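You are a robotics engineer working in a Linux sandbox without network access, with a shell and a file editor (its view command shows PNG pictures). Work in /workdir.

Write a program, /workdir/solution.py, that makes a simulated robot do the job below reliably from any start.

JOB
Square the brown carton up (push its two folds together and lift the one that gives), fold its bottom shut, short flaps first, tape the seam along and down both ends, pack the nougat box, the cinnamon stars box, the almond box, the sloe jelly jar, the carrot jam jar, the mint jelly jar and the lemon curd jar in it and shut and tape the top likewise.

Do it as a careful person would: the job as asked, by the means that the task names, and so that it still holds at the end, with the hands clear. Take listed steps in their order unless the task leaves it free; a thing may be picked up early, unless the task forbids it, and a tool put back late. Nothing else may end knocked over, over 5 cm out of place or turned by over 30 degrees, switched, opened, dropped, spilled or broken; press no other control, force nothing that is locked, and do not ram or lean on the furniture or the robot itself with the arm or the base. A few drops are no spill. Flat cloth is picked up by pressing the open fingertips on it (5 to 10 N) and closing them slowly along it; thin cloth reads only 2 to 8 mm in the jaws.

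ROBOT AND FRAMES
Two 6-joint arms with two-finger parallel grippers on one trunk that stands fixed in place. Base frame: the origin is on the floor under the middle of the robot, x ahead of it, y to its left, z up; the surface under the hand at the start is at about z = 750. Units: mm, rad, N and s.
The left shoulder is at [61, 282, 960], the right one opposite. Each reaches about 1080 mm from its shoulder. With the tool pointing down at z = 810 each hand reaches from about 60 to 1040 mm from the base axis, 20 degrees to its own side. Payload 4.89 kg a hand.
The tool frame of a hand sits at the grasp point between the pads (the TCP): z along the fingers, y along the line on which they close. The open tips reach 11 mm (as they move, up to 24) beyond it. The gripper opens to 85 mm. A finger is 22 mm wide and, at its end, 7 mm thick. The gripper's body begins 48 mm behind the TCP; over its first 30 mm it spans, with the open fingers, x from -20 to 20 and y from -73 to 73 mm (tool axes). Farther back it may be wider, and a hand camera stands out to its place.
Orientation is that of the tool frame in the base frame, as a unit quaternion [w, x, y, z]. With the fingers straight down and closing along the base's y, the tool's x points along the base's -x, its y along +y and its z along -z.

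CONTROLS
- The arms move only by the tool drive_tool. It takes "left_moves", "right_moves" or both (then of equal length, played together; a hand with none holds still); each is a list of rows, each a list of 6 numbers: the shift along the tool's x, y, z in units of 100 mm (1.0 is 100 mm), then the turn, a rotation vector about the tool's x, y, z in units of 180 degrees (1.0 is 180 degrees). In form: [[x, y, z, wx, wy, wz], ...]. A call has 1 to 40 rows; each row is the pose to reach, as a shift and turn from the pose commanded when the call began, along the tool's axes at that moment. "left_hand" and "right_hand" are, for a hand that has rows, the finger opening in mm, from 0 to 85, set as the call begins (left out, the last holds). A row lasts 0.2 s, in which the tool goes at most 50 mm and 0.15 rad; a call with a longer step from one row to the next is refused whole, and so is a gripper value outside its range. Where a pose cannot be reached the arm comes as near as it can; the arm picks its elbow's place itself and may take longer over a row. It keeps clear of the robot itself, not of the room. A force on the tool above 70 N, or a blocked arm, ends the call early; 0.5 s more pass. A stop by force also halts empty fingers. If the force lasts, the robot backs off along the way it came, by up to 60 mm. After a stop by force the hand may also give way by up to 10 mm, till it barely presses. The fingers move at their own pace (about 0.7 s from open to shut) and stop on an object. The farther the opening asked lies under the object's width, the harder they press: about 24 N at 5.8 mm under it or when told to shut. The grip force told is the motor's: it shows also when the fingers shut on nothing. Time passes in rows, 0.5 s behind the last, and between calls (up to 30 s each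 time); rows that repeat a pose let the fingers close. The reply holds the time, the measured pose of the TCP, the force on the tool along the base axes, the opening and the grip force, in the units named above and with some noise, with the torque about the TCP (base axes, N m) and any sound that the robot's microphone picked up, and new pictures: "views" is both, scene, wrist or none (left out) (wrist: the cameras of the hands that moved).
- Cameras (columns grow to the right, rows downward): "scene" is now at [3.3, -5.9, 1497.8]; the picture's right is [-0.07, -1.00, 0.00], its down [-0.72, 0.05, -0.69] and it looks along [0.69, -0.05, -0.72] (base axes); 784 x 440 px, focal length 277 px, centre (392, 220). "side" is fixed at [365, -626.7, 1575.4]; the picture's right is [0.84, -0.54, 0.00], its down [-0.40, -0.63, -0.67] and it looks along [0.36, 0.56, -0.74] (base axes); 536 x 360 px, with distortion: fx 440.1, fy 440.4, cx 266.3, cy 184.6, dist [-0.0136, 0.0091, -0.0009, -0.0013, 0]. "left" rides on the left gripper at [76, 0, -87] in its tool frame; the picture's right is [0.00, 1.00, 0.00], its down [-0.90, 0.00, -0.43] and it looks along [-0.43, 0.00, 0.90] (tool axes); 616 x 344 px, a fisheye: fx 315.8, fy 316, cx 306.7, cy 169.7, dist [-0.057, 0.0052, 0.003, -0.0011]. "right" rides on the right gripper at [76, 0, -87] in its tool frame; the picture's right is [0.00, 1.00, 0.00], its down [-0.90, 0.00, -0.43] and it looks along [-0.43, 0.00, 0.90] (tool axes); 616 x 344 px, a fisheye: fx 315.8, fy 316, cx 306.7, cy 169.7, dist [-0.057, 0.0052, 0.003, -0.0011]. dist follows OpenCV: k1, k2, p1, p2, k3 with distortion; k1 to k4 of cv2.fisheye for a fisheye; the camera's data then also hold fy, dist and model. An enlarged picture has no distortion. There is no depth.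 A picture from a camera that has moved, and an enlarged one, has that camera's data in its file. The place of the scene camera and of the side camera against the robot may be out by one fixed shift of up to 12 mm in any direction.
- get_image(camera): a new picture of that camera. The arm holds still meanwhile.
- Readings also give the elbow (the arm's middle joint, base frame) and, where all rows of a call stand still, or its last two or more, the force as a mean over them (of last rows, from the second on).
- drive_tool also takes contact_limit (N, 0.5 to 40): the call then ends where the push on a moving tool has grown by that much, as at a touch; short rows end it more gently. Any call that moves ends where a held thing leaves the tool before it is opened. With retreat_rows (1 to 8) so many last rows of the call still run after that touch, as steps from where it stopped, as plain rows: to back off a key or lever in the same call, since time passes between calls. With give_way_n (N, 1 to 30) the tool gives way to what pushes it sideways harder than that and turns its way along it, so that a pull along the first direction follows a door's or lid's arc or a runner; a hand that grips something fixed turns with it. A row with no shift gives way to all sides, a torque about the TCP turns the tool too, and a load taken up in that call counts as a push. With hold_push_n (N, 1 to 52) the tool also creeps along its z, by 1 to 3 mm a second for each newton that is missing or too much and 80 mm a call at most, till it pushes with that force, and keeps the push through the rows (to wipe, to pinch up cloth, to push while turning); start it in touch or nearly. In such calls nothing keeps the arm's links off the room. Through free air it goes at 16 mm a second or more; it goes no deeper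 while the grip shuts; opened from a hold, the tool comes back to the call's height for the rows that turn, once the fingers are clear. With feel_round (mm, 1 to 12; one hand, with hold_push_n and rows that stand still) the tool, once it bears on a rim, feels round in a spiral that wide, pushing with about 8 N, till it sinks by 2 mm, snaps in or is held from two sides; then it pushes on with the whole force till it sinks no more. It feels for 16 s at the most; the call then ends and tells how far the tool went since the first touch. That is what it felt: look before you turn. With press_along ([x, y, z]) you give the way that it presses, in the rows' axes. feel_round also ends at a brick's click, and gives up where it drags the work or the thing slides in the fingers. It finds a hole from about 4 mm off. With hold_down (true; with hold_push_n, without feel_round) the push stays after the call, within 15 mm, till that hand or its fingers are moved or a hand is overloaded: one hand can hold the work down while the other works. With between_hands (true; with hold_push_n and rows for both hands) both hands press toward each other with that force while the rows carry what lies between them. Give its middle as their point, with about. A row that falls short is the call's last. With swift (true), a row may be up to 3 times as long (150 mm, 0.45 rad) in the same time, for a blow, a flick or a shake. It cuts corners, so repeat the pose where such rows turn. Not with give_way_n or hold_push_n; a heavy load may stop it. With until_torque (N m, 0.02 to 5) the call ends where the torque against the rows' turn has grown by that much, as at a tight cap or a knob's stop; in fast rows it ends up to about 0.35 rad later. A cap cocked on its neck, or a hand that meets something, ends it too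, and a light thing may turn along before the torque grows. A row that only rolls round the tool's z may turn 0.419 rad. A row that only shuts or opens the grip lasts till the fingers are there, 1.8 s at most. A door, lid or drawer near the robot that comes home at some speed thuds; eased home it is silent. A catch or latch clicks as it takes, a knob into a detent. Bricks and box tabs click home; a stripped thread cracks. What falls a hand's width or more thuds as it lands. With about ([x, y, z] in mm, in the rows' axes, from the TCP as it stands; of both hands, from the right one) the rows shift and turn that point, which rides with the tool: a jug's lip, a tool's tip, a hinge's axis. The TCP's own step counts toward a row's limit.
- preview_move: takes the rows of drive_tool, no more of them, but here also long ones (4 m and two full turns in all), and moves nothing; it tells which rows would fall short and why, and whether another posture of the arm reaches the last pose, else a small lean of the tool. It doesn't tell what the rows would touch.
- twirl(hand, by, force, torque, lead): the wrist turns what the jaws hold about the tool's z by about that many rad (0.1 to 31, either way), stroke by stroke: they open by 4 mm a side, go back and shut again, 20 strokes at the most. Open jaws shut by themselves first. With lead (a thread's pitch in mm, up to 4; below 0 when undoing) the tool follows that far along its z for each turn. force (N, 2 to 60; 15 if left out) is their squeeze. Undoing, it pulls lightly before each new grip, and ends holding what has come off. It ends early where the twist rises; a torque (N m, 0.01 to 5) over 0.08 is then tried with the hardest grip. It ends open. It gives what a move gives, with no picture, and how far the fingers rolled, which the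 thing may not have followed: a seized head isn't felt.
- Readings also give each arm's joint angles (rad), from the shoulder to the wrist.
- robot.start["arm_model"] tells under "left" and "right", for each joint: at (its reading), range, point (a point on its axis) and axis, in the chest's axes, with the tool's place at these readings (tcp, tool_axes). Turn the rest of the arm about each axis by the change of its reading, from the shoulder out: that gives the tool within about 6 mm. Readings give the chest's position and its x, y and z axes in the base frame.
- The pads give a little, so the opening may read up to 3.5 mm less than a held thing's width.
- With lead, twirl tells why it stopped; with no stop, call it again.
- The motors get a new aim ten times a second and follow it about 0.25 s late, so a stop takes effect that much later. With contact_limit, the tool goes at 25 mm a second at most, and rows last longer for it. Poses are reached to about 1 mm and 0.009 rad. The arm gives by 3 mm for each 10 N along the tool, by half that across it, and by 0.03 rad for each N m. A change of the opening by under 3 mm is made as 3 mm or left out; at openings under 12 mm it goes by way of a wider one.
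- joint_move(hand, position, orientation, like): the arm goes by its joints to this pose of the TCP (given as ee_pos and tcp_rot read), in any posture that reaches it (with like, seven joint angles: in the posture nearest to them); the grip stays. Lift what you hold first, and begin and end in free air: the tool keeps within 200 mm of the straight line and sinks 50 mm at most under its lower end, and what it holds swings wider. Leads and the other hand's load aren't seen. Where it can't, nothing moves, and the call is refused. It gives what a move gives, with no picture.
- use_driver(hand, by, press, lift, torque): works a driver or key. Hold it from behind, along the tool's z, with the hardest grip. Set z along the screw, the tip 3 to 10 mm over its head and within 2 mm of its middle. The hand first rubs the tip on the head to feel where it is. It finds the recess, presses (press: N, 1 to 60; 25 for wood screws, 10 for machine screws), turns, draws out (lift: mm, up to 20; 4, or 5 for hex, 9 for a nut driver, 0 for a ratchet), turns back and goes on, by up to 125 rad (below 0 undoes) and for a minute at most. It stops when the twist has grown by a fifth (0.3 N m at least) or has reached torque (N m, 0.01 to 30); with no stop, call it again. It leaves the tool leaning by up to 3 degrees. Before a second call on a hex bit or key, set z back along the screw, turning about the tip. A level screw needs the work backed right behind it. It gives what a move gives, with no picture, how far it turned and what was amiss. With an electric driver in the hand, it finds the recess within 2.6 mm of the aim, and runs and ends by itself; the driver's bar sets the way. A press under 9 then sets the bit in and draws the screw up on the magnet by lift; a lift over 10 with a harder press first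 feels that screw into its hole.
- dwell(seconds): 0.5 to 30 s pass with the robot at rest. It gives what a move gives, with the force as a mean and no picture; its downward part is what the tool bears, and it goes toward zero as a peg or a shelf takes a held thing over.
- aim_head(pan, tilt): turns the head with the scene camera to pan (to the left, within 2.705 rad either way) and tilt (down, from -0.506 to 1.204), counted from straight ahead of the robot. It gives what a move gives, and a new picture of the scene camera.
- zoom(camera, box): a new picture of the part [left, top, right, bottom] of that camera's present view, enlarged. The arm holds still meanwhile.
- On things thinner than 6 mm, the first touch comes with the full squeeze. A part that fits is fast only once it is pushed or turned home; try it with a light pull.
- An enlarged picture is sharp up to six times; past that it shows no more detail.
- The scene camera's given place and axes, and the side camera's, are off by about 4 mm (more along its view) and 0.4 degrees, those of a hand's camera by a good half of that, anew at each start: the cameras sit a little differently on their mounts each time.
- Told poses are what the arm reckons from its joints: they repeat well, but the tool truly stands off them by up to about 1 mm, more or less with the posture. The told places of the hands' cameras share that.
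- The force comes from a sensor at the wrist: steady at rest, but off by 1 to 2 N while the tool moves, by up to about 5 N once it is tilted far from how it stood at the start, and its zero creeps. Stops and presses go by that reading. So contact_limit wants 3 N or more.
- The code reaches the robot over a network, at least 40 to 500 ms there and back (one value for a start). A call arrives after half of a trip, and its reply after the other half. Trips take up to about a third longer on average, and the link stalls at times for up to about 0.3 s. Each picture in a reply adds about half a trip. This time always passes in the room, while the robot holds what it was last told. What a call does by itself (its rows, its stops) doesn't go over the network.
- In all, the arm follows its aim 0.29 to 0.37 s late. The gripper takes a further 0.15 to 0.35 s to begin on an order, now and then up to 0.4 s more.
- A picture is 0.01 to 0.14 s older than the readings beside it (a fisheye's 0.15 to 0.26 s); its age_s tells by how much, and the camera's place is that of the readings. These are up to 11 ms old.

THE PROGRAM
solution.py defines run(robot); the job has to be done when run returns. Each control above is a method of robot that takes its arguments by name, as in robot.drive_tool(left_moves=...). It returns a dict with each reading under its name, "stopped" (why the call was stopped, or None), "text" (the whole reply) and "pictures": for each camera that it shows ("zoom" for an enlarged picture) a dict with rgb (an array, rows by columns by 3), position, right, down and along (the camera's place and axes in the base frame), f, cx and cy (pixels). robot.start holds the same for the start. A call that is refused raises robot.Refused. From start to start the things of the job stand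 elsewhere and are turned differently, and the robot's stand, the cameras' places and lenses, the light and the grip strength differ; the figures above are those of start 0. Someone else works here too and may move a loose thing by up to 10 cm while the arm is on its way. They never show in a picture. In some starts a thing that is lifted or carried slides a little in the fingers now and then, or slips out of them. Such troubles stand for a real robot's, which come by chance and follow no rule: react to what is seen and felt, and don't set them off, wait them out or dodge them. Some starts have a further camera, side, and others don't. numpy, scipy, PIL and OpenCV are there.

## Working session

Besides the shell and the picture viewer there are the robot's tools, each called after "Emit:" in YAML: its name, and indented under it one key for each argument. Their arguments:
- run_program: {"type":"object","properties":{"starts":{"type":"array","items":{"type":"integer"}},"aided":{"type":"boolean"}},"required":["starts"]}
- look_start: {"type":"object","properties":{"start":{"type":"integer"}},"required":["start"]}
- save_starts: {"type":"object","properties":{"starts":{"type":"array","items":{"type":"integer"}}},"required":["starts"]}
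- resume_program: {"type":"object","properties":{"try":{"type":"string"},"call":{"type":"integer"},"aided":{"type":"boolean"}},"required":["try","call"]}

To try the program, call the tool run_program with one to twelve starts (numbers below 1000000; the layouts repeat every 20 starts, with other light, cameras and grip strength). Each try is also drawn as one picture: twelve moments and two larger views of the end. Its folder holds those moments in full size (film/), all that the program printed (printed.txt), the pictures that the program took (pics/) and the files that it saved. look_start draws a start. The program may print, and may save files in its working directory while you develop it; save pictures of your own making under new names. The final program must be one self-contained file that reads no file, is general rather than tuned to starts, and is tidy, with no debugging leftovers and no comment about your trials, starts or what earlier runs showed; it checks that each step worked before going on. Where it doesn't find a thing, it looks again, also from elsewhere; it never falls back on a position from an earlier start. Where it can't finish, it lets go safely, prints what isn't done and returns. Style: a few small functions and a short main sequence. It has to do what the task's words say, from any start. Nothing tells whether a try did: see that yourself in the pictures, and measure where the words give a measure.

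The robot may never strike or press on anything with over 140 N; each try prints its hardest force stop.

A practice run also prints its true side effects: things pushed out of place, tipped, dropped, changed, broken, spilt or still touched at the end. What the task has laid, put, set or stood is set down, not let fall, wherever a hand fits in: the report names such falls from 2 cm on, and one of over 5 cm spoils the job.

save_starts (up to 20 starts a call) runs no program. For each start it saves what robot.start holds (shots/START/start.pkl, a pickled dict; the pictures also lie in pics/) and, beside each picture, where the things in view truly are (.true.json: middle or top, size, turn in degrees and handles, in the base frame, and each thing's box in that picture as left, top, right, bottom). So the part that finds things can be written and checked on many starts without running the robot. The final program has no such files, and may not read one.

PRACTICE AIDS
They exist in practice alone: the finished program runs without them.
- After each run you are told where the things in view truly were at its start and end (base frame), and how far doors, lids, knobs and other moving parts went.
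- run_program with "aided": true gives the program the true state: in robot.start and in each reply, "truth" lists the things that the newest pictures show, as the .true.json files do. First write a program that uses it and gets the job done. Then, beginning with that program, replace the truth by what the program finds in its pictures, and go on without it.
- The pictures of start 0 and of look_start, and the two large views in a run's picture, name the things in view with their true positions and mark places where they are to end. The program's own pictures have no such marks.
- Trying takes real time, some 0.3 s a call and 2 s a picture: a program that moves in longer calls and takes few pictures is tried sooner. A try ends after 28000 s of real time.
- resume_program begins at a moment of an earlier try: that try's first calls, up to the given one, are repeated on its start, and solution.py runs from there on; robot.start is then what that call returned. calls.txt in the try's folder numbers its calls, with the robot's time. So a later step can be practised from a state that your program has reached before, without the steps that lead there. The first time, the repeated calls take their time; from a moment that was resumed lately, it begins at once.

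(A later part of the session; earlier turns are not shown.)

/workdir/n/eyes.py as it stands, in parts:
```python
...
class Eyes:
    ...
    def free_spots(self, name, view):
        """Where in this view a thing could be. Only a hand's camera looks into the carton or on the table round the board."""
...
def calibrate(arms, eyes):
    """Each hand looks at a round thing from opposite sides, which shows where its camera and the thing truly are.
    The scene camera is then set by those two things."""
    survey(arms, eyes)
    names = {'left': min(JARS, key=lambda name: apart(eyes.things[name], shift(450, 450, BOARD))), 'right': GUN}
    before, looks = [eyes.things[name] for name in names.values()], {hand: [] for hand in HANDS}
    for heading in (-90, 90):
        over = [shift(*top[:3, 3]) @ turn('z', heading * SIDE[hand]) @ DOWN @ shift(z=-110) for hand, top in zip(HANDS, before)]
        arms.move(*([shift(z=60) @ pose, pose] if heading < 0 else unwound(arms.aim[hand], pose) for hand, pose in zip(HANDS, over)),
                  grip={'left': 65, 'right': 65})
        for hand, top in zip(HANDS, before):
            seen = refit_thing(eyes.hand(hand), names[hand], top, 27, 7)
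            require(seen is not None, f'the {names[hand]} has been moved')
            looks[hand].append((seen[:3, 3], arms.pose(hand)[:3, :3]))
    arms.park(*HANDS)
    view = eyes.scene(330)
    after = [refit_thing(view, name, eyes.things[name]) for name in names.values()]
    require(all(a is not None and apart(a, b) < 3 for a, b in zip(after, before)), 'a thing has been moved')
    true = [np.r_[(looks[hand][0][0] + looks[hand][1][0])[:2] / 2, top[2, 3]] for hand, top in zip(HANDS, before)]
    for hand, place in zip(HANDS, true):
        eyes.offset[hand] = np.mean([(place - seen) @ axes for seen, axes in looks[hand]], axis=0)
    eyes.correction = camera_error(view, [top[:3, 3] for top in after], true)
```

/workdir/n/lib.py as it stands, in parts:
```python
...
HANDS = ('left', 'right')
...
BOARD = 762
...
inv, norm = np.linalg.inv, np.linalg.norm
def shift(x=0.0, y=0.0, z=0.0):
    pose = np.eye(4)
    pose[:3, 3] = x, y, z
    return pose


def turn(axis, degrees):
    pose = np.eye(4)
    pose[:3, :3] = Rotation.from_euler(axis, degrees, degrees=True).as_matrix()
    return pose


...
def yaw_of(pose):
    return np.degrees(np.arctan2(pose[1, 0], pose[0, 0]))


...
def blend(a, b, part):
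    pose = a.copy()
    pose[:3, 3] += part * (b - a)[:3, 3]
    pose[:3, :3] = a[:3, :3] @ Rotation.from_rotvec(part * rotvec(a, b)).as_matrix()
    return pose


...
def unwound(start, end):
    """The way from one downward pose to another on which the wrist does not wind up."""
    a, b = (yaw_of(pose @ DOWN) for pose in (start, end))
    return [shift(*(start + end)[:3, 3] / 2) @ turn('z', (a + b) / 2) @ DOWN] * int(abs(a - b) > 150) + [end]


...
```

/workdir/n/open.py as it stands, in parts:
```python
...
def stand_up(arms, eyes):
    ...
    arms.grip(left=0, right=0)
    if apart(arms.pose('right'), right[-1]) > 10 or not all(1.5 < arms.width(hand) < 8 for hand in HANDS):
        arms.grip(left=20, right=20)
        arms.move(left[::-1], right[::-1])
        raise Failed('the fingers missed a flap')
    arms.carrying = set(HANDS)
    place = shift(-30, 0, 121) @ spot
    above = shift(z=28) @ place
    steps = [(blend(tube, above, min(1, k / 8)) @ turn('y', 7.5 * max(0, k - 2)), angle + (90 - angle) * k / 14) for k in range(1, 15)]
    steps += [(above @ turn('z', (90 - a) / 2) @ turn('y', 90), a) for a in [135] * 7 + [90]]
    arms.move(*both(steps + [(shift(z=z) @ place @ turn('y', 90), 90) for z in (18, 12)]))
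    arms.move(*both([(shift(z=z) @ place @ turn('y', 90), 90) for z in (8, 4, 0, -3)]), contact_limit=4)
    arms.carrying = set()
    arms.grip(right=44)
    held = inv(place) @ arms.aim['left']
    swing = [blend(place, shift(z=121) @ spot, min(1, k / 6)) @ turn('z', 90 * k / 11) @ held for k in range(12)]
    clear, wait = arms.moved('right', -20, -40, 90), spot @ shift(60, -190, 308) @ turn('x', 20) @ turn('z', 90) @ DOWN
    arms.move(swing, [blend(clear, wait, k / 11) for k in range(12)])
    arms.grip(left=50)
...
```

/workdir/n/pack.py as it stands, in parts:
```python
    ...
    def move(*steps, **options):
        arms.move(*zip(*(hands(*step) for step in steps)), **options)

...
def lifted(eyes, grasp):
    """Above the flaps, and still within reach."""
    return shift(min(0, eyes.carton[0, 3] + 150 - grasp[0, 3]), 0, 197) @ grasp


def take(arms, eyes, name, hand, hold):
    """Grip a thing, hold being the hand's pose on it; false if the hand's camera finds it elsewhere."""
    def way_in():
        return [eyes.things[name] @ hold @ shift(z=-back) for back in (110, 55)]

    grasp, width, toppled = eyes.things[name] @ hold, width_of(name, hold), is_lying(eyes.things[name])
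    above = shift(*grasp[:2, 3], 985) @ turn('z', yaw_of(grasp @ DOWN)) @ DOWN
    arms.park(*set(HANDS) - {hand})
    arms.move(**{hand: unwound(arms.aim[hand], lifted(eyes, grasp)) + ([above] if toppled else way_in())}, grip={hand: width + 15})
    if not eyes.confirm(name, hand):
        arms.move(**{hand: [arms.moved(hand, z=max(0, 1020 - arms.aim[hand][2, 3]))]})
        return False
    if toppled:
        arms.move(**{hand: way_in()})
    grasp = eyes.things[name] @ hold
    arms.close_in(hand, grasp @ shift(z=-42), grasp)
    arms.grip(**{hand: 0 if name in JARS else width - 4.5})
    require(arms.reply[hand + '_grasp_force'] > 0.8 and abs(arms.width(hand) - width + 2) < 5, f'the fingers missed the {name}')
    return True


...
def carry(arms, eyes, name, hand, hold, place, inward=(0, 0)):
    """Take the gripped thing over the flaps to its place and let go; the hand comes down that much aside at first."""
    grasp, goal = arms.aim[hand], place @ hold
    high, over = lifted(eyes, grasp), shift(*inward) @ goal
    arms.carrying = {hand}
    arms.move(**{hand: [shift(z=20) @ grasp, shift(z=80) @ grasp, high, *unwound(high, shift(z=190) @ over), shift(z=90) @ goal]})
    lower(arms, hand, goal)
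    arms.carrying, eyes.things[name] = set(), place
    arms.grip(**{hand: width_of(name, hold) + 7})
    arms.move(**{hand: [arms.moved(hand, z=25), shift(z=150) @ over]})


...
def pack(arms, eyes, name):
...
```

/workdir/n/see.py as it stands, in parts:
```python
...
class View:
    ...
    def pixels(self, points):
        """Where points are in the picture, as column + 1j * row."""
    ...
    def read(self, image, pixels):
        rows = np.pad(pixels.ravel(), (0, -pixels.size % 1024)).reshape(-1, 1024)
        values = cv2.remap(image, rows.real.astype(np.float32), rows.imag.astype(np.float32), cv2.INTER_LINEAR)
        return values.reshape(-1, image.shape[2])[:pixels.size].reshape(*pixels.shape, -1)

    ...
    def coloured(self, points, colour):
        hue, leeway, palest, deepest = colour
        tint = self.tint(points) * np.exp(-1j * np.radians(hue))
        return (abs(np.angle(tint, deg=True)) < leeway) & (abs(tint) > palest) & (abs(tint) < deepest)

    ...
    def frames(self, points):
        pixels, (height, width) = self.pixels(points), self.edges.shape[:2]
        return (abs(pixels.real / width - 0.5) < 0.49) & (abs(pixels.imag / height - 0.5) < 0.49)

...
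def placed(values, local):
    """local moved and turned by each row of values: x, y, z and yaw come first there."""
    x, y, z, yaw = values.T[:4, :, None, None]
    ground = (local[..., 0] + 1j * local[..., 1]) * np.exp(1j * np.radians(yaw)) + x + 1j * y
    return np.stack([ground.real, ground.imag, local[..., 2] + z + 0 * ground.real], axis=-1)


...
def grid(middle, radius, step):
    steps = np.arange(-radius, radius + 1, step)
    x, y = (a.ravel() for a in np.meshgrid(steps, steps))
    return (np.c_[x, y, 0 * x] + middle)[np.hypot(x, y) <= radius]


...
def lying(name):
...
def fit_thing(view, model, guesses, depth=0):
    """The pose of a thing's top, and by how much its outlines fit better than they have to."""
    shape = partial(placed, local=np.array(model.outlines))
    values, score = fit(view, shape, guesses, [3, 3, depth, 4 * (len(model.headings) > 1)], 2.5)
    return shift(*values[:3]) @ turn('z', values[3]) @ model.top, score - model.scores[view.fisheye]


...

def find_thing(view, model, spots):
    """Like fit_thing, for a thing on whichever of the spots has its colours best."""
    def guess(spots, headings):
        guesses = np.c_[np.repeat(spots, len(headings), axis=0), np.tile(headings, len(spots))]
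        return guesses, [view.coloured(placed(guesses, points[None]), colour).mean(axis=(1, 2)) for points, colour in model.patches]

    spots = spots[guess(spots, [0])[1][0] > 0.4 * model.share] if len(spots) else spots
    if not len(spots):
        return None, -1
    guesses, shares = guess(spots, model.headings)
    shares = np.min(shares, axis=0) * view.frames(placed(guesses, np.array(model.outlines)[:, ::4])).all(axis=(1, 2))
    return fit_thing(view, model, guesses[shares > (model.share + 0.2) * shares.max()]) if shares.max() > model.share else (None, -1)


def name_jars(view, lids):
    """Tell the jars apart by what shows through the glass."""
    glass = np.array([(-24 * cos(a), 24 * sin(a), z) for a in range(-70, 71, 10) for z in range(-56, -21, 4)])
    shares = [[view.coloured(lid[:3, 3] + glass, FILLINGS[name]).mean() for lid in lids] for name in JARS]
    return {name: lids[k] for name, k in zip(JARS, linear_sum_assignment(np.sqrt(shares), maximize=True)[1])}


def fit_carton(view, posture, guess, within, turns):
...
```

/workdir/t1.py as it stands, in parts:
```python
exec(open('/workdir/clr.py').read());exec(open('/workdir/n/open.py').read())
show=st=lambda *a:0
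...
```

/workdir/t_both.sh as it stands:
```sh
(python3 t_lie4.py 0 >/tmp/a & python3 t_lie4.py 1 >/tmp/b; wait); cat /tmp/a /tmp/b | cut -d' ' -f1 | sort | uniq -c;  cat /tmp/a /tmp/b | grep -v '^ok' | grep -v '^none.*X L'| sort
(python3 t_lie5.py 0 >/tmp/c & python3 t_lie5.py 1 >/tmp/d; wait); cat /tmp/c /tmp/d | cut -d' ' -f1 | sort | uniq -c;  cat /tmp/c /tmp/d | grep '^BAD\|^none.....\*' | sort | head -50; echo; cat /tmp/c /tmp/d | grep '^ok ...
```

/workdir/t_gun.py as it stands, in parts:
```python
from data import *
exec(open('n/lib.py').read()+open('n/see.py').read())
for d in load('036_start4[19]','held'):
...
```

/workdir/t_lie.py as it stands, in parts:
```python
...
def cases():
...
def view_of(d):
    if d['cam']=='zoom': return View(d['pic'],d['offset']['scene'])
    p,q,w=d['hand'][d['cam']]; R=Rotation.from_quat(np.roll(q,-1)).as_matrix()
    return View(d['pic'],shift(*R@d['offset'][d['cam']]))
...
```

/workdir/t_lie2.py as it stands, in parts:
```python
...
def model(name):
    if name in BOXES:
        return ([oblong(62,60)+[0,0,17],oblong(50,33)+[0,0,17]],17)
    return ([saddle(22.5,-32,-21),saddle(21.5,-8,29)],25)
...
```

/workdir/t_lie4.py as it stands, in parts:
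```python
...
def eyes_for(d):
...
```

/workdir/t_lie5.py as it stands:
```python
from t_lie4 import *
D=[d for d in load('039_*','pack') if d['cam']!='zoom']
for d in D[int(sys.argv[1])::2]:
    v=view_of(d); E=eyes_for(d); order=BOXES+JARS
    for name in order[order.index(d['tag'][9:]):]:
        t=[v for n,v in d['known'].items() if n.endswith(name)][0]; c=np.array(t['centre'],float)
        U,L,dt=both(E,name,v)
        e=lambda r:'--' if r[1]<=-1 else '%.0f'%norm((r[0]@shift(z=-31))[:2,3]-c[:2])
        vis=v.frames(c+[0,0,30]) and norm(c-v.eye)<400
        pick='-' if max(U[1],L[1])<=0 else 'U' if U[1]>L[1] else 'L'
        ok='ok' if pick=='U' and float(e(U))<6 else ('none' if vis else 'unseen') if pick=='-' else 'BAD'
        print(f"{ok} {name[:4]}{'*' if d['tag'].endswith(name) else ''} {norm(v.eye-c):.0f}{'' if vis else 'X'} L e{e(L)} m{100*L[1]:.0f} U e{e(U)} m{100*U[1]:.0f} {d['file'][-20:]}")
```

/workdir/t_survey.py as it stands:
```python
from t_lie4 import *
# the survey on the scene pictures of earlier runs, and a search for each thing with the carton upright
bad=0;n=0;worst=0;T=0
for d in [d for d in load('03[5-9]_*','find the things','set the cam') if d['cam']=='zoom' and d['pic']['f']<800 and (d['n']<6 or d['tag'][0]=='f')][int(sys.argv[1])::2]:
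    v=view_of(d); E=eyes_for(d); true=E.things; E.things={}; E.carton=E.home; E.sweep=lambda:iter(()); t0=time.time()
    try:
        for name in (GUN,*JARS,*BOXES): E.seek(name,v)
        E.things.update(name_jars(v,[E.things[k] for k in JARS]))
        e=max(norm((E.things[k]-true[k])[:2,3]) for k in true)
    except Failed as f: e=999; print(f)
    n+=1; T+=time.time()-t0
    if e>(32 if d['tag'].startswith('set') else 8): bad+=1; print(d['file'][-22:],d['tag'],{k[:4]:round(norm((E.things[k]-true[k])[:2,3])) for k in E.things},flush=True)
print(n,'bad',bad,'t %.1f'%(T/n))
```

```bash
cd /workdir && python3 - <<'E'
s=open('n/see.py').read()
a=s.index('def find_thing('); b=s.index('def name_jars(')
s=s[:a]+'''def find_thing(view, model, spots):
    """Like fit_thing, for a thing that is wholly in the picture, on whichever of the spots has its colours best."""
    def guess(spots, headings):
        guesses = np.c_[np.repeat(spots, len(headings), axis=0), np.tile(headings, len(spots))]
        shares = [view.coloured(placed(guesses, points[None]), colour).mean(axis=(1, 2)) for points, colour in model.patches]
        return guesses, np.array(shares) * view.frames(placed(guesses, np.array(model.outlines)[:, ::4])).all(axis=(1, 2))

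    if len(spots):
        spots = spots[guess(spots, [0])[1][0] > 0.4 * model.share]
    if len(spots):
        guesses, shares = guess(spots, model.headings)
        shares = shares.min(axis=0)
        if shares.max() > model.share:
            top, margin = fit_thing(view, model, guesses[shares > (model.share + 0.2) * shares.max()])
            foot = top @ inv(model.top)
            if guess(foot[None, :3, 3], [yaw_of(foot)])[1].min() > 0.5 * model.share:
                return top, margin
    return None, -1


'''+s[b:]
open('n/see.py','w').write(s)
E
./mk.sh lib.py see.py eyes.py open.py shut.py pack.py main.py; time bash t_both.sh
```

```text
     30 none
     50 ok
none carr 177 L e-- y0 m-100 U e-- m-100 044_start50/k126.pkl
none carr 253 L e-- y0 m-100 U e89 m-13 044_start23/k089.pkl
none mint 173 L e-- y0 m-100 U e-- m-100 044_start29/k172.pkl
none mint 173 L e-- y0 m-100 U e-- m-100 044_start73/k103.pkl
none mint 248 L e-- y0 m-100 U e-- m-100 044_start73/k095.pkl
none mint 252 L e-- y0 m-100 U e172 m-19 044_start29/k164.pkl
none mint 365 L e1 y2 m-0 U e-- m-100 044_start50/k150.pkl
none noug 180 L e36 y-8 m-17 U e119 m-5 044_start50/k038.pkl
none noug 387 L e-- y0 m-100 U e-- m-100 044_start50/k033.pkl
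none noug 390 L e-- y0 m-100 U e-- m-100 044_start44/k035.pkl
none sloe 230 L e1 y4 m-1 U e125 m-8 044_start50/k089.pkl
none sloe 368 L e-- y0 m-100 U e-- m-100 044_start23/k063.pkl
none sloe 386 L e6 y4 m-6 U e-- m-100 044_start29/k108.pkl
      2 BAD
     47 none
     92 ok
    173 unseen
BAD carr 777X L e852 m0 U e796 m-15 039_start42/k113.pkl
BAD lemo 204 L e30 m-13 U e6 m20 039_start71/k138.pkl
none carr* 178 L e-- m-100 U e10 m-16 039_start75/k147.pkl
none cinn* 154 L e-- m-100 U e-- m-100 039_start57/k112.pkl
none mint* 213 L e-- m-100 U e-- m-100 039_start65/k160.pkl
none noug* 199 L e-- m-100 U e1 m-2 039_start52/k102.pkl
none sloe* 203 L e-- m-100 U e-- m-100 039_start49/k152.pkl

real	0m40.619s
user	1m12.717s
sys	0m3.641s
```

```bash
cd /workdir && cp solution.py /tmp/new.py && cat old6/{lib,see,eyes,open,shut,pack,main}.py > solution.py && bash t_both.sh; cp /tmp/new.py solution.py
```

```text
      3 BAD
     23 none
     54 ok
BAD mint 173 L e6 y-179 m1 U e-- m-100 044_start29/k172.pkl
BAD noug 179 L e1 y-0 m14 U e80 m16 044_start44/k040.pkl
BAD noug 182 L e1 y-0 m12 U e87 m19 044_start23/k038.pkl
none carr 177 L e-- y0 m-100 U e-- m-100 044_start50/k126.pkl
none mint 173 L e-- y0 m-100 U e-- m-100 044_start73/k103.pkl
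none mint 365 L e1 y2 m-0 U e-- m-100 044_start50/k150.pkl
none noug 180 L e36 y-8 m-17 U e119 m-5 044_start50/k038.pkl
none sloe 230 L e1 y4 m-1 U e125 m-8 044_start50/k089.pkl
none sloe 386 L e6 y4 m-6 U e-- m-100 044_start29/k108.pkl
      6 BAD
     38 none
     97 ok
    173 unseen
BAD almo 212 L e264 m-2 U e238 m0 039_start85/k112.pkl
BAD carr 202 L e28 m7 U e-- m-100 039_start56/k138.pkl
BAD carr 428X L e556 m3 U e-- m-100 039_start57/k112.pkl
BAD lemo 204 L e30 m-13 U e6 m20 039_start71/k138.pkl
BAD mint 214 L e14 m-11 U e7 m10 039_start45/k146.pkl
BAD mint 214 L e7 m-10 U e7 m10 039_start85/k147.pkl
none almo* 184 L e9 m-13 U e220 m-3 039_start42/k125.pkl
none almo* 188 L e9 m-11 U e228 m-9 039_start85/k123.pkl
none carr* 178 L e43 m-7 U e10 m-16 039_start75/k147.pkl
none mint* 213 L e10 m-11 U e-- m-100 039_start65/k160.pkl
none noug* 199 L e171 m-20 U e1 m-2 039_start52/k102.pkl
none sloe* 203 L e-- m-100 U e-- m-100 039_start49/k152.pkl
```

```bash
cd /workdir && cat > t_why.py <<'E'
from t_lie4 import *
W={'044_start23/k089','044_start73/k095','044_start29/k164','044_start50/k033','044_start44/k035','044_start23/k063'}
for d,name,t,yaw in cases():
    if d['file'][-20:-4] not in W: continue
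    v=view_of(d); m=lying(name); c=np.array(t['centre'],float)
    g=np.array([[c[0],c[1],BOARD,yaw]]); g=np.c_[grid(g[0,:3],6,3),[yaw]*len(grid(g[0,:3],6,3))]
    top,mar=fit_thing(v,m,g); foot=top@inv(m.top); G=np.array([[*foot[:3,3],yaw_of(foot)]])
    px=v.pixels(placed(G,np.array(m.outlines)))
    print(d['file'][-20:],name,round(mar,2),[v.coloured(placed(G,p[None]),col).mean().round(2) for p,col in m.patches],v.frames(placed(G,np.array(m.outlines))).mean(),px.real.min().round(),px.real.max().round(),px.imag.min().round(),px.imag.max().round())
E
python3 t_why.py
```

```text
044_start23/k063.pkl sloe jelly jar -0.09 [np.float64(0.5), np.float64(0.0)] 0.84375 361.0 425.0 -13.0 50.0
044_start23/k089.pkl carrot jam jar 0.03 [np.float64(0.44), np.float64(0.06)] 1.0 318.0 379.0 100.0 175.0
044_start44/k035.pkl nougat box 0.2 [np.float64(0.84)] 0.6875 183.0 244.0 -15.0 50.0
044_start29/k164.pkl mint jelly jar -0.11 [np.float64(0.25), np.float64(0.0)] 1.0 281.0 369.0 106.0 176.0
044_start50/k033.pkl nougat box 0.21 [np.float64(0.91)] 0.875 184.0 238.0 -4.0 56.0
044_start73/k095.pkl mint jelly jar -0.14 [np.float64(0.69), np.float64(0.0)] 1.0 277.0 365.0 90.0 157.0
```

```bash
cd /workdir && cat > t_why.py <<'E'
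from t_lie4 import *
o=open('old6/see.py').read(); exec(o[o.index('def find_thing('):o.index('def name_jars(')].replace('find_thing','old_find'))
for d,name,t,yaw in cases():
    v=view_of(d); m=lying(name); c=np.array(t['centre'],float)
    if not v.fisheye: continue
    top,mar=old_find(v,m,eyes_for(d).free_spots(name,v))
    if top is None or mar<0: continue
    foot=top@inv(m.top); G=np.array([[*foot[:3,3],yaw_of(foot)]])
    print(d['file'][-18:-4],name[:4],round(mar,2),[float(v.coloured(placed(G,p[None]),col).mean().round(2)) for p,col in m.patches],v.frames(placed(G,np.array(m.outlines))).mean().round(2))
E
python3 t_why.py | paste - -
```

```text
4_start23/k030 noug 0.17 [0.91] 1.0	4_start23/k038 noug 0.12 [1.0] 1.0
4_start23/k060 sloe 0.03 [1.0, 0.69] 1.0	4_start23/k063 sloe 0.04 [0.56, 0.81] 0.75
4_start23/k068 sloe 0.07 [1.0, 0.94] 1.0	4_start23/k089 carr 0.03 [0.44, 0.06] 1.0
4_start23/k097 carr 0.07 [0.56, 0.56] 1.0	4_start23/k118 mint 0.1 [0.31, 1.0] 1.0
4_start23/k121 mint 0.06 [0.56, 0.88] 1.0	4_start23/k126 mint 0.11 [0.5, 1.0] 1.0
4_start23/k147 lemo 0.16 [0.69, 0.75] 1.0	4_start23/k150 lemo 0.08 [0.69, 0.5] 1.0
4_start23/k155 lemo 0.14 [0.69, 0.75] 1.0	4_start44/k032 noug 0.16 [1.0] 1.0
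4_start44/k035 noug 0.2 [0.84] 0.69	4_start44/k040 noug 0.14 [1.0] 1.0
4_start44/k071 cinn 0.12 [1.0] 1.0	4_start44/k074 cinn 0.21 [1.0] 1.0
4_start29/k030 noug 0.17 [1.0] 1.0	4_start29/k033 noug 0.21 [0.91] 1.0
4_start29/k038 noug 0.16 [1.0] 1.0	4_start29/k060 cinn 0.2 [1.0] 1.0
4_start29/k105 sloe 0.07 [0.31, 0.94] 1.0	4_start29/k113 sloe 0.03 [0.31, 1.0] 1.0
4_start29/k135 carr 0.06 [0.56, 1.0] 1.0	4_start29/k138 carr 0.05 [0.19, 0.81] 1.0
4_start29/k143 carr 0.07 [0.44, 1.0] 1.0	4_start29/k164 mint 0.1 [0.12, 0.44] 1.0
4_start29/k172 mint 0.01 [0.38, 0.0] 1.0	4_start50/k030 noug 0.19 [1.0] 1.0
4_start50/k033 noug 0.21 [0.91] 0.88	4_start50/k059 cinn 0.19 [1.0] 1.0
4_start50/k062 cinn 0.22 [1.0] 1.0	4_start50/k067 cinn 0.16 [1.0] 1.0
4_start50/k097 sloe 0.08 [1.0, 1.0] 1.0	4_start50/k118 carr 0.07 [0.25, 0.31] 1.0
4_start50/k147 mint 0.1 [1.0, 0.56] 1.0	4_start50/k155 mint 0.04 [1.0, 0.62] 1.0
4_start50/k176 lemo 0.18 [0.94, 1.0] 1.0	4_start50/k179 lemo 0.05 [1.0, 0.94] 1.0
4_start50/k184 lemo 0.09 [0.94, 0.88] 1.0	4_start73/k030 noug 0.19 [1.0] 1.0
4_start73/k033 noug 0.24 [1.0] 1.0	4_start73/k038 noug 0.14 [1.0] 1.0
4_start73/k066 carr 0.02 [0.19, 0.94] 1.0	4_start73/k069 carr 0.09 [0.44, 0.94] 1.0
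4_start73/k074 carr 0.08 [0.88, 1.0] 1.0	4_start73/k095 mint 0.13 [1.0, 0.06] 1.0
4_start73/k098 mint 0.01 [1.0, 0.81] 1.0	4_start36/k031 noug 0.18 [1.0] 1.0
4_start36/k039 noug 0.13 [1.0] 1.0	4_start36/k062 cinn 0.17 [1.0] 1.0
4_start36/k065 cinn 0.21 [1.0] 1.0	4_start36/k070 cinn 0.13 [1.0] 1.0
5_start49/k164 lemo 0.06 [0.56, 0.88] 1.0	5_start49/k169 lemo 0.1 [0.69, 1.0] 1.0
5_start49/k187 lemo 0.08 [0.56, 0.94] 1.0	
```

```bash
cd /workdir && sed -i 's/\[1\].min() > 0.5 \* model.share:/[1].mean() > 0.7 * model.share:/' n/see.py && ./mk.sh lib.py see.py eyes.py open.py shut.py pack.py main.py && bash t_both.sh; (python3 t_survey.py 0 > /tmp/s0 & python3 t_survey.py 1 > /tmp/s1; wait; cat /tmp/s0 /tmp/s1)
```

```text
     27 none
     53 ok
none carr 177 L e-- y0 m-100 U e-- m-100 044_start50/k126.pkl
none mint 173 L e-- y0 m-100 U e-- m-100 044_start29/k172.pkl
none mint 173 L e-- y0 m-100 U e-- m-100 044_start73/k103.pkl
none mint 365 L e1 y2 m-0 U e-- m-100 044_start50/k150.pkl
none noug 180 L e36 y-8 m-17 U e119 m-5 044_start50/k038.pkl
none noug 387 L e-- y0 m-100 U e-- m-100 044_start50/k033.pkl
none noug 390 L e-- y0 m-100 U e-- m-100 044_start44/k035.pkl
none sloe 230 L e1 y4 m-1 U e125 m-8 044_start50/k089.pkl
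none sloe 368 L e-- y0 m-100 U e-- m-100 044_start23/k063.pkl
none sloe 386 L e6 y4 m-6 U e-- m-100 044_start29/k108.pkl
      2 BAD
     47 none
     92 ok
    173 unseen
BAD carr 777X L e852 m0 U e796 m-15 039_start42/k113.pkl
BAD lemo 204 L e30 m-13 U e6 m20 039_start71/k138.pkl
none carr* 178 L e-- m-100 U e10 m-16 039_start75/k147.pkl
none cinn* 154 L e-- m-100 U e-- m-100 039_start57/k112.pkl
none mint* 213 L e-- m-100 U e-- m-100 039_start65/k160.pkl
none noug* 199 L e-- m-100 U e1 m-2 039_start52/k102.pkl
none sloe* 203 L e-- m-100 U e-- m-100 039_start49/k152.pkl

the almond box was not found
s/036_start62/k003.pkl set the cameras {'tape': 8, 'sloe': 181, 'carr': 134, 'mint': 154, 'lemo': 132, 'noug': 10, 'cinn': 11}
the almond box was not found
s/036_start62/k023.pkl find the things {'tape': 4, 'sloe': 176, 'carr': 129, 'mint': 116, 'lemo': 1, 'noug': 4, 'cinn': 2}
54 bad 2 t 4.8
the almond box was not found
s/036_start62/k004.pkl set the cameras {'tape': 8, 'sloe': 181, 'carr': 134, 'mint': 154, 'lemo': 132, 'noug': 10, 'cinn': 11}
the almond box was not found
s/036_start62/k024.pkl find the things {'tape': 4, 'sloe': 176, 'carr': 129, 'mint': 116, 'lemo': 1, 'noug': 4, 'cinn': 2}
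54 bad 2 t 4.7
```

```bash
cd /workdir && python3 - <<'E'
for f in 'see eyes open shut pack main'.split():
    s=open(f'n/{f}.py').read().strip('\n'); open(f'n/{f}.py','w').write('\n\n'+s+'\n')
s=open('n/lib.py').read().strip('\n'); open('n/lib.py','w').write(s+'\n')
E
./mk.sh lib.py see.py eyes.py open.py shut.py pack.py main.py && wc solution.py && awk '{ if (length($0)>130) print FILENAME": "FNR": "length($0) }' solution.py; python3 -m pyflakes solution.py 2>&1 | head; grep -n '#' solution.py | cut -c1-170; python3 fake2.py 0 5 11 | tail -20
```

```text
 1098  7318 55096 solution.py
solution.py: 541: 133
solution.py: 662: 135
solution.py: 981: 131
python3.13: No module named pyflakes
31:# ---------------------------------------------------------------- poses (4 x 4, mm and degrees)
94:# ---------------------------------------------------------------- the two arms
146:        if parted and parted[2] not in self.carrying:      # fingertips that only pressed on something came off it
185:# ---------------------------------------------------------------- pictures
329:# Colours: hue, its leeway, least and most depth.
334:# A thing seen from above: outlines, coloured patches, the pose of its top, the headings to try,
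335:# how well the colours have to fit, and how well the outlines in the scene camera and in a hand's.
421:# ---------------------------------------------------------------- finding things
423:# How far the right, far, left and near upper flaps stand folded.
425:# States of the carton: posture, the walls' angle, flaps.
557:# ---------------------------------------------------------------- squaring up
606:    ways = ((-20, 0), (10, 0), (-36, -20), (36, 20))      # where along the left fold to push, and with what pitch
678:# ---------------------------------------------------------------- folding and taping
746:# From the middle of the tape roll's upper face to the roller, and from the roller to the hand on the handle.
865:    if GUN in eyes.borrowed:      # it slipped on its way back
870:# ---------------------------------------------------------------- turning over and packing
921:# Places in the carton: x, y and the ways (yaw, tilt) in which the hand fits in there.
1050:# ---------------------------------------------------------------- the job
0 stand it bottom up @9 near call 12 {'r-board': (7, 0)}
0 time 417 calls 155
5 square the carton up @4 near call 6 {'r-roll': (2, 2), 'l-board': (7, 24)}
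5 square the carton up @4 near call 7 {'l-board': (7, 2), 'l-carrot jam jar': (3, 9)}
5 square the carton up @4 near call 8 {'l-board': (7, 7)}
5 square the carton up @4 near call 9 {'l-board': (7, 0)}
5 stand it bottom up @9 near call 11 {'r-board': (7, 2)}
5 stand it bottom up @9 near call 12 {'r-board': (7, 0)}
5 pack the lemon curd jar @113 near call 115 {'l-leaffoot': (2, 1)}
5 pack the lemon curd jar @113 near call 116 {'l-leaffoot': (2, 0)}
5 time 419 calls 155
11 square the carton up @4 near call 6 {'r-roll': (2, 2), 'l-board': (7, 24)}
11 square the carton up @4 near call 7 {'l-board': (7, 2), 'l-carrot jam jar': (6, 9)}
11 square the carton up @4 near call 8 {'l-board': (7, 7)}
11 square the carton up @4 near call 9 {'l-board': (7, 0)}
11 stand it bottom up @9 near call 11 {'r-board': (7, 2)}
11 stand it bottom up @9 near call 12 {'r-board': (7, 0)}
11 pack the cinnamon stars box @72 near call 74 {'r-almond box': (7, 1)}
11 pack the cinnamon stars box @72 near call 75 {'r-almond box': (7, 0)}
11 time 419 calls 155
```

```bash
cd /workdir && python3 - <<'E'
def sub(f,a,b):
    s=open(f).read(); assert s.count(a)==1,(f,a,s.count(a)); open(f,'w').write(s.replace(a,b))
sub('n/eyes.py','''        arms.move(*([shift(z=60) @ pose, pose] if heading < 0 else unwound(arms.aim[hand], pose) for hand, pose in zip(HANDS, over)),
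                  grip={'left': 65, 'right': 65})
''','''        ways = [[shift(z=60) @ pose, pose] if heading < 0 else unwound(arms.aim[hand], pose) for hand, pose in zip(HANDS, over)]
        arms.move(*ways, grip={'left': 65, 'right': 65})
''')
sub('n/open.py','''    steps = [(blend(tube, above, min(1, k / 8)) @ turn('y', 7.5 * max(0, k - 2)), angle + (90 - angle) * k / 14) for k in range(1, 15)]
''','''    steps = [(blend(tube, above, min(1, k / 8)) @ turn('y', 7.5 * max(0, k - 2)), angle + (90 - angle) * k / 14)
             for k in range(1, 15)]
''')
sub('n/pack.py','''    arms.move(**{hand: unwound(arms.aim[hand], lifted(eyes, grasp)) + ([above] if toppled else way_in())}, grip={hand: width + 15})
''','''    way = unwound(arms.aim[hand], lifted(eyes, grasp)) + ([above] if toppled else way_in())
    arms.move(**{hand: way}, grip={hand: width + 15})
''')
sub('n/pack.py','''    """Take the gripped thing over the flaps to its place and let go; the hand comes down that much aside at first."""
''','''    """Take the gripped thing over the flaps to its place and let go; the hand comes down that much aside at first.
    If the thing slips out on the way, the move fails."""
''')
E
./mk.sh lib.py see.py eyes.py open.py shut.py pack.py main.py && python3 fake2.py 0 | tail -2; mkdir -p old7 && cp n/{lib,see,eyes,open,shut,pack,main,spy}.py old7/
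```

```text
0 stand it bottom up @9 near call 12 {'r-board': (7, 0)}
0 time 417 calls 155
```

Emit:
run_program:
  starts: [200,201,202,205,209,212,215,216,203,204,211,217]

```text
start 200: the program ran to its end; ended at 537 s after 231 calls; force stops 0; side effects: none; picture: runs/046_start200/film.png
truly, at the start (base frame, mm): nougat box middle [594.0, -335.0, 792.0], turned 165.0 degrees; brown carton inside top [613.0, 137.0, 838.0], turned -90.0 degrees; cinnamon stars box middle [753.0, -330.0, 792.0], turned -90.0 degrees; almond box middle [819.0, -330.0, 792.0], turned -90.0 degrees; sloe jelly jar middle [831.0, 365.0, 794.0], turned 56.0 degrees; carrot jam jar middle [630.0, 303.0, 794.0], turned -90.0 degrees; mint jelly jar middle [750.0, 404.0, 794.0], turned 24.0 degrees; lemon curd jar middle [631.0, 372.0, 794.0], turned -166.0 degrees; red tape gun middle [658.0, -204.0, 791.0], turned 3.0 degrees; brown carton back bottom flap middle [570.0, -8.0, 773.0], turned to 0.2 degrees (shut 90.0, open 0.0); brown carton left bottom flap middle [574.0, 170.0, 770.0], turned to 0.2 degrees (shut 90.0, open 0.0); brown carton left wall middle [655.0, 170.0, 770.0], turned to 2.0 degrees (shut 90.0, open 0.0); brown carton back wall middle [655.0, -8.0, 773.0], turned to 178.0 degrees (shut 90.0, open 0.0); brown carton front bottom flap middle [570.0, 137.0, 764.0], turned to -0.1 degrees (shut 90.0, open 0.0); brown carton left top flap middle [736.0, 170.0, 770.0], turned to 0.2 degrees (shut 90.0, open 0.0); parcel work board middle [665.0, 20.0, 756.0], turned -90.0 degrees
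truly, at the end (base frame, mm): brown carton middle [606.0, -29.0, 812.0], turned 178.0 degrees; nougat box middle [609.0, 94.0, 795.0], turned 177.0 degrees; brown carton inside top [609.0, 45.0, 770.0], turned 178.0 degrees; cinnamon stars box middle [605.0, 2.0, 795.0], turned 178.0 degrees; almond box middle [607.0, 49.0, 795.0], turned 178.0 degrees; sloe jelly jar middle [671.0, 13.0, 801.0], turned 48.0 degrees; carrot jam jar middle [543.0, 80.0, 801.0], turned -39.0 degrees; mint jelly jar middle [675.0, 74.0, 801.0], turned 27.0 degrees; lemon curd jar middle [540.0, 21.0, 801.0], turned -163.0 degrees; red tape gun middle [667.0, -206.0, 791.0], turned 3.0 degrees; brown carton back top flap middle [610.0, 83.0, 860.0], turned to 90.3 degrees (shut 90.0, open 0.0); brown carton back wall middle [612.0, 120.0, 812.0], turned to 90.1 degrees (shut 90.0, open 0.0); brown carton right top flap middle [539.0, 48.0, 856.0], turned to 90.0 degrees (shut 90.0, open 0.0); brown carton front top flap middle [608.0, 8.0, 860.0], turned to 90.3 degrees (shut 90.0, open 0.0); brown carton left top flap middle [679.0, 43.0, 856.0], turned to 90.0 degrees (shut 90.0, open 0.0); brown carton right wall middle [502.0, 49.0, 812.0], turned to 89.9 degrees (shut 90.0, open 0.0)
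truly, parts that move: brown carton back bottom flap turns from 90 (shut) to 0 (open) degrees: 0.2 at the start, -1.5 to 90.6 on the way, 90 at the end; brown carton left bottom flap turns from 90 (shut) to 0 (open) degrees: 0.2 at the start, -2 to 98.9 on the way, 89.7 at the end; brown carton left wall turns from 90 (shut) to 0 (open) degrees: 2 at the start, 2 to 95.3 on the way, 89.9 at the end; brown carton back wall turns from 90 (shut) to 0 (open) degrees: 178 at the start, 84.7 to 178 on the way, 90.1 at the end; brown carton front bottom flap turns from 90 (shut) to 0 (open) degrees: -0.1 at the start, -1.5 to 90.3 on the way, 90 at the end; brown carton left top flap turns from 90 (shut) to 0 (open) degrees: 0.2 at the start, 0.2 to 97 on the way, 90 at the end; brown carton back top flap turns from 90 (shut) to 0 (open) degrees: 0.2 at the start, -35.4 to 90.8 on the way, 90.3 at the end; brown carton right bottom flap turns from 90 (shut) to 0 (open) degrees: -0.2 at the start, -0.2 to 99.6 on the way, 89.8 at the end
The carton is packed and taped.

start 201: the program ran to its end; ended at 559 s after 238 calls; force stops 0; side effects: none; picture: runs/046_start201/film.png
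truly, at the start (base frame, mm): brown carton middle [705.0, 87.0, 764.0], turned -90.0 degrees; nougat box middle [713.0, -376.0, 792.0], turned 77.0 degrees; brown carton inside top [663.0, 87.0, 838.0], turned -90.0 degrees; cinnamon stars box middle [647.0, -380.0, 792.0], turned 107.0 degrees; almond box middle [869.0, -380.0, 792.0], turned -90.0 degrees; sloe jelly jar middle [879.0, 241.0, 794.0], turned -22.0 degrees; carrot jam jar middle [881.0, 356.0, 794.0], turned 144.0 degrees; mint jelly jar middle [604.0, 316.0, 794.0], turned 100.0 degrees; lemon curd jar middle [760.0, 267.0, 794.0], turned -14.0 degrees; red tape gun middle [708.0, -254.0, 791.0], turned 3.0 degrees; brown carton left bottom flap middle [624.0, 120.0, 770.0], turned to 0.0 degrees (shut 90.0, open 0.0); brown carton back bottom flap middle [620.0, -58.0, 773.0], turned to 0.0 degrees (shut 90.0, open 0.0); brown carton front bottom flap middle [620.0, 87.0, 764.0], turned to -0.0 degrees (shut 90.0, open 0.0); brown carton back wall middle [705.0, -58.0, 773.0], turned to 178.0 degrees (shut 90.0, open 0.0); brown carton left wall middle [705.0, 120.0, 770.0], turned to 2.0 degrees (shut 90.0, open 0.0); parcel work board middle [715.0, -30.0, 756.0], turned -90.0 degrees
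truly, at the end (base frame, mm): brown carton middle [657.0, -80.0, 812.0], turned 177.0 degrees; nougat box middle [662.0, 41.0, 795.0], turned 177.0 degrees; brown carton inside top [660.0, -5.0, 770.0], turned 177.0 degrees; cinnamon stars box middle [657.0, -53.0, 795.0], turned 177.0 degrees; almond box middle [659.0, -9.0, 795.0], turned 177.0 degrees; sloe jelly jar middle [729.0, 22.0, 801.0], turned -16.0 degrees; carrot jam jar middle [724.0, -37.0, 801.0], turned 136.0 degrees; mint jelly jar middle [596.0, 27.0, 801.0], turned 92.0 degrees; lemon curd jar middle [594.0, -30.0, 801.0], turned -10.0 degrees; red tape gun middle [714.0, -258.0, 791.0], turned 2.0 degrees; brown carton front top flap middle [659.0, -43.0, 860.0], turned to 90.3 degrees (shut 90.0, open 0.0); brown carton right top flap middle [590.0, -2.0, 856.0], turned to 90.0 degrees (shut 90.0, open 0.0); brown carton back top flap middle [662.0, 32.0, 860.0], turned to 90.3 degrees (shut 90.0, open 0.0); brown carton back wall middle [664.0, 69.0, 812.0], turned to 90.1 degrees (shut 90.0, open 0.0)
truly, parts that move: brown carton left bottom flap turns from 90 (shut) to 0 (open) degrees: 0 at the start, -1.5 to 98.1 on the way, 89.7 at the end; brown carton back bottom flap turns from 90 (shut) to 0 (open) degrees: 0 at the start, -1.1 to 90.5 on the way, 90 at the end; brown carton front bottom flap turns from 90 (shut) to 0 (open) degrees: -0 at the start, -0.5 to 90.3 on the way, 90 at the end; brown carton back wall turns from 90 (shut) to 0 (open) degrees: 178 at the start, 85.7 to 178 on the way, 90.1 at the end; brown carton left wall turns from 90 (shut) to 0 (open) degrees: 2 at the start, 2 to 94.3 on the way, 89.9 at the end; brown carton right bottom flap turns from 90 (shut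) to 0 (open) degrees: -0 at the start, -0 to 98.9 on the way, 89.9 at the end; brown carton back top flap turns from 90 (shut) to 0 (open) degrees: 0 at the start, -34.7 to 90.9 on the way, 90.3 at the end; brown carton right wall turns from 90 (shut) to 0 (open) degrees: 2 at the start, 2 to 94.3 on the way, 89.9 at the end
The carton is packed and taped.

start 202: the program ran to its end; ended at 585 s after 267 calls; force stops 0; side effects: none; picture: runs/046_start202/film.png
truly, at the start (base frame, mm): brown carton middle [555.0, 187.0, 764.0], turned -90.0 degrees; nougat box middle [518.0, -278.0, 792.0], turned 93.0 degrees; brown carton inside top [513.0, 187.0, 838.0], turned -90.0 degrees; cinnamon stars box middle [722.0, -316.0, 792.0], turned 164.0 degrees; almond box middle [582.0, -311.0, 792.0], turned 52.0 degrees; sloe jelly jar middle [634.0, 432.0, 794.0], turned -26.0 degrees; carrot jam jar middle [461.0, 399.0, 794.0], turned 116.0 degrees; mint jelly jar middle [572.0, 333.0, 794.0], turned -60.0 degrees; lemon curd jar middle [726.0, 327.0, 794.0], turned 147.0 degrees; red tape gun middle [559.0, -154.0, 791.0], turned 3.0 degrees; brown carton back top flap middle [640.0, 42.0, 773.0], turned to 0.0 degrees (shut 90.0, open 0.0); brown carton back wall middle [555.0, 42.0, 773.0], turned to 178.0 degrees (shut 90.0, open 0.0); carton leaflet middle [856.0, 49.0, 883.0], turned -90.0 degrees; parcel work board middle [565.0, 70.0, 756.0], turned -90.0 degrees; brown carton back bottom flap middle [470.0, 43.0, 773.0], turned to 0.0 degrees (shut 90.0, open 0.0); brown carton front top flap middle [640.0, 187.0, 764.0], turned to -0.0 degrees (shut 90.0, open 0.0)
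truly, at the end (base frame, mm): brown carton middle [529.0, 21.0, 812.0], turned 177.0 degrees; nougat box middle [535.0, 145.0, 795.0], turned -3.0 degrees; brown carton inside top [533.0, 95.0, 770.0], turned 177.0 degrees; cinnamon stars box middle [529.0, 51.0, 795.0], turned -4.0 degrees; almond box middle [533.0, 97.0, 795.0], turned -3.0 degrees; sloe jelly jar middle [601.0, 122.0, 801.0], turned -23.0 degrees; carrot jam jar middle [471.0, 131.0, 801.0], turned 107.0 degrees; mint jelly jar middle [466.0, 71.0, 801.0], turned -57.0 degrees; lemon curd jar middle [598.0, 64.0, 801.0], turned 139.0 degrees; brown carton back top flap middle [535.0, 132.0, 860.0], turned to 90.3 degrees (shut 90.0, open 0.0); brown carton back wall middle [538.0, 169.0, 812.0], turned to 90.2 degrees (shut 90.0, open 0.0); red tape gun middle [564.0, -151.0, 791.0], turned 2.0 degrees; brown carton right top flap middle [463.0, 99.0, 856.0], turned to 90.0 degrees (shut 90.0, open 0.0); brown carton left top flap middle [603.0, 90.0, 856.0], turned to 90.0 degrees (shut 90.0, open 0.0); brown carton front top flap middle [531.0, 57.0, 860.0], turned to 90.3 degrees (shut 90.0, open 0.0); brown carton right wall middle [427.0, 101.0, 812.0], turned to 89.8 degrees (shut 90.0, open 0.0)
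truly, parts that move: brown carton back top flap turns from 90 (shut) to 0 (open) degrees: 0 at the start, -35.6 to 90.7 on the way, 90.3 at the end; brown carton back wall turns from 90 (shut) to 0 (open) degrees: 178 at the start, 85.1 to 178 on the way, 90.2 at the end; brown carton back bottom flap turns from 90 (shut) to 0 (open) degrees: 0 at the start, -1.5 to 90.6 on the way, 90 at the end; brown carton front top flap turns from 90 (shut) to 0 (open) degrees: -0 at the start, -35.4 to 90.3 on the way, 90.3 at the end; brown carton left wall turns from 90 (shut) to 0 (open) degrees: 2 at the start, 2 to 94.9 on the way, 89.8 at the end; brown carton left bottom flap turns from 90 (shut) to 0 (open) degrees: 0 at the start, -2.1 to 99.1 on the way, 89.7 at the end; brown carton left top flap turns from 90 (shut) to 0 (open) degrees: 0 at the start, 0 to 95.2 on the way, 90 at the end; brown carton front bottom flap turns from 90 (shut) to 0 (open) degrees: -0 at the start, -1.2 to 90.3 on the way, 90 at the end
Trouble: the tape does not lie along the seam and down both ends
The carton is packed and taped.

start 205: the program ran to its end; ended at 595 s after 281 calls; force stops 0; side effects: none; picture: runs/046_start205/film.png
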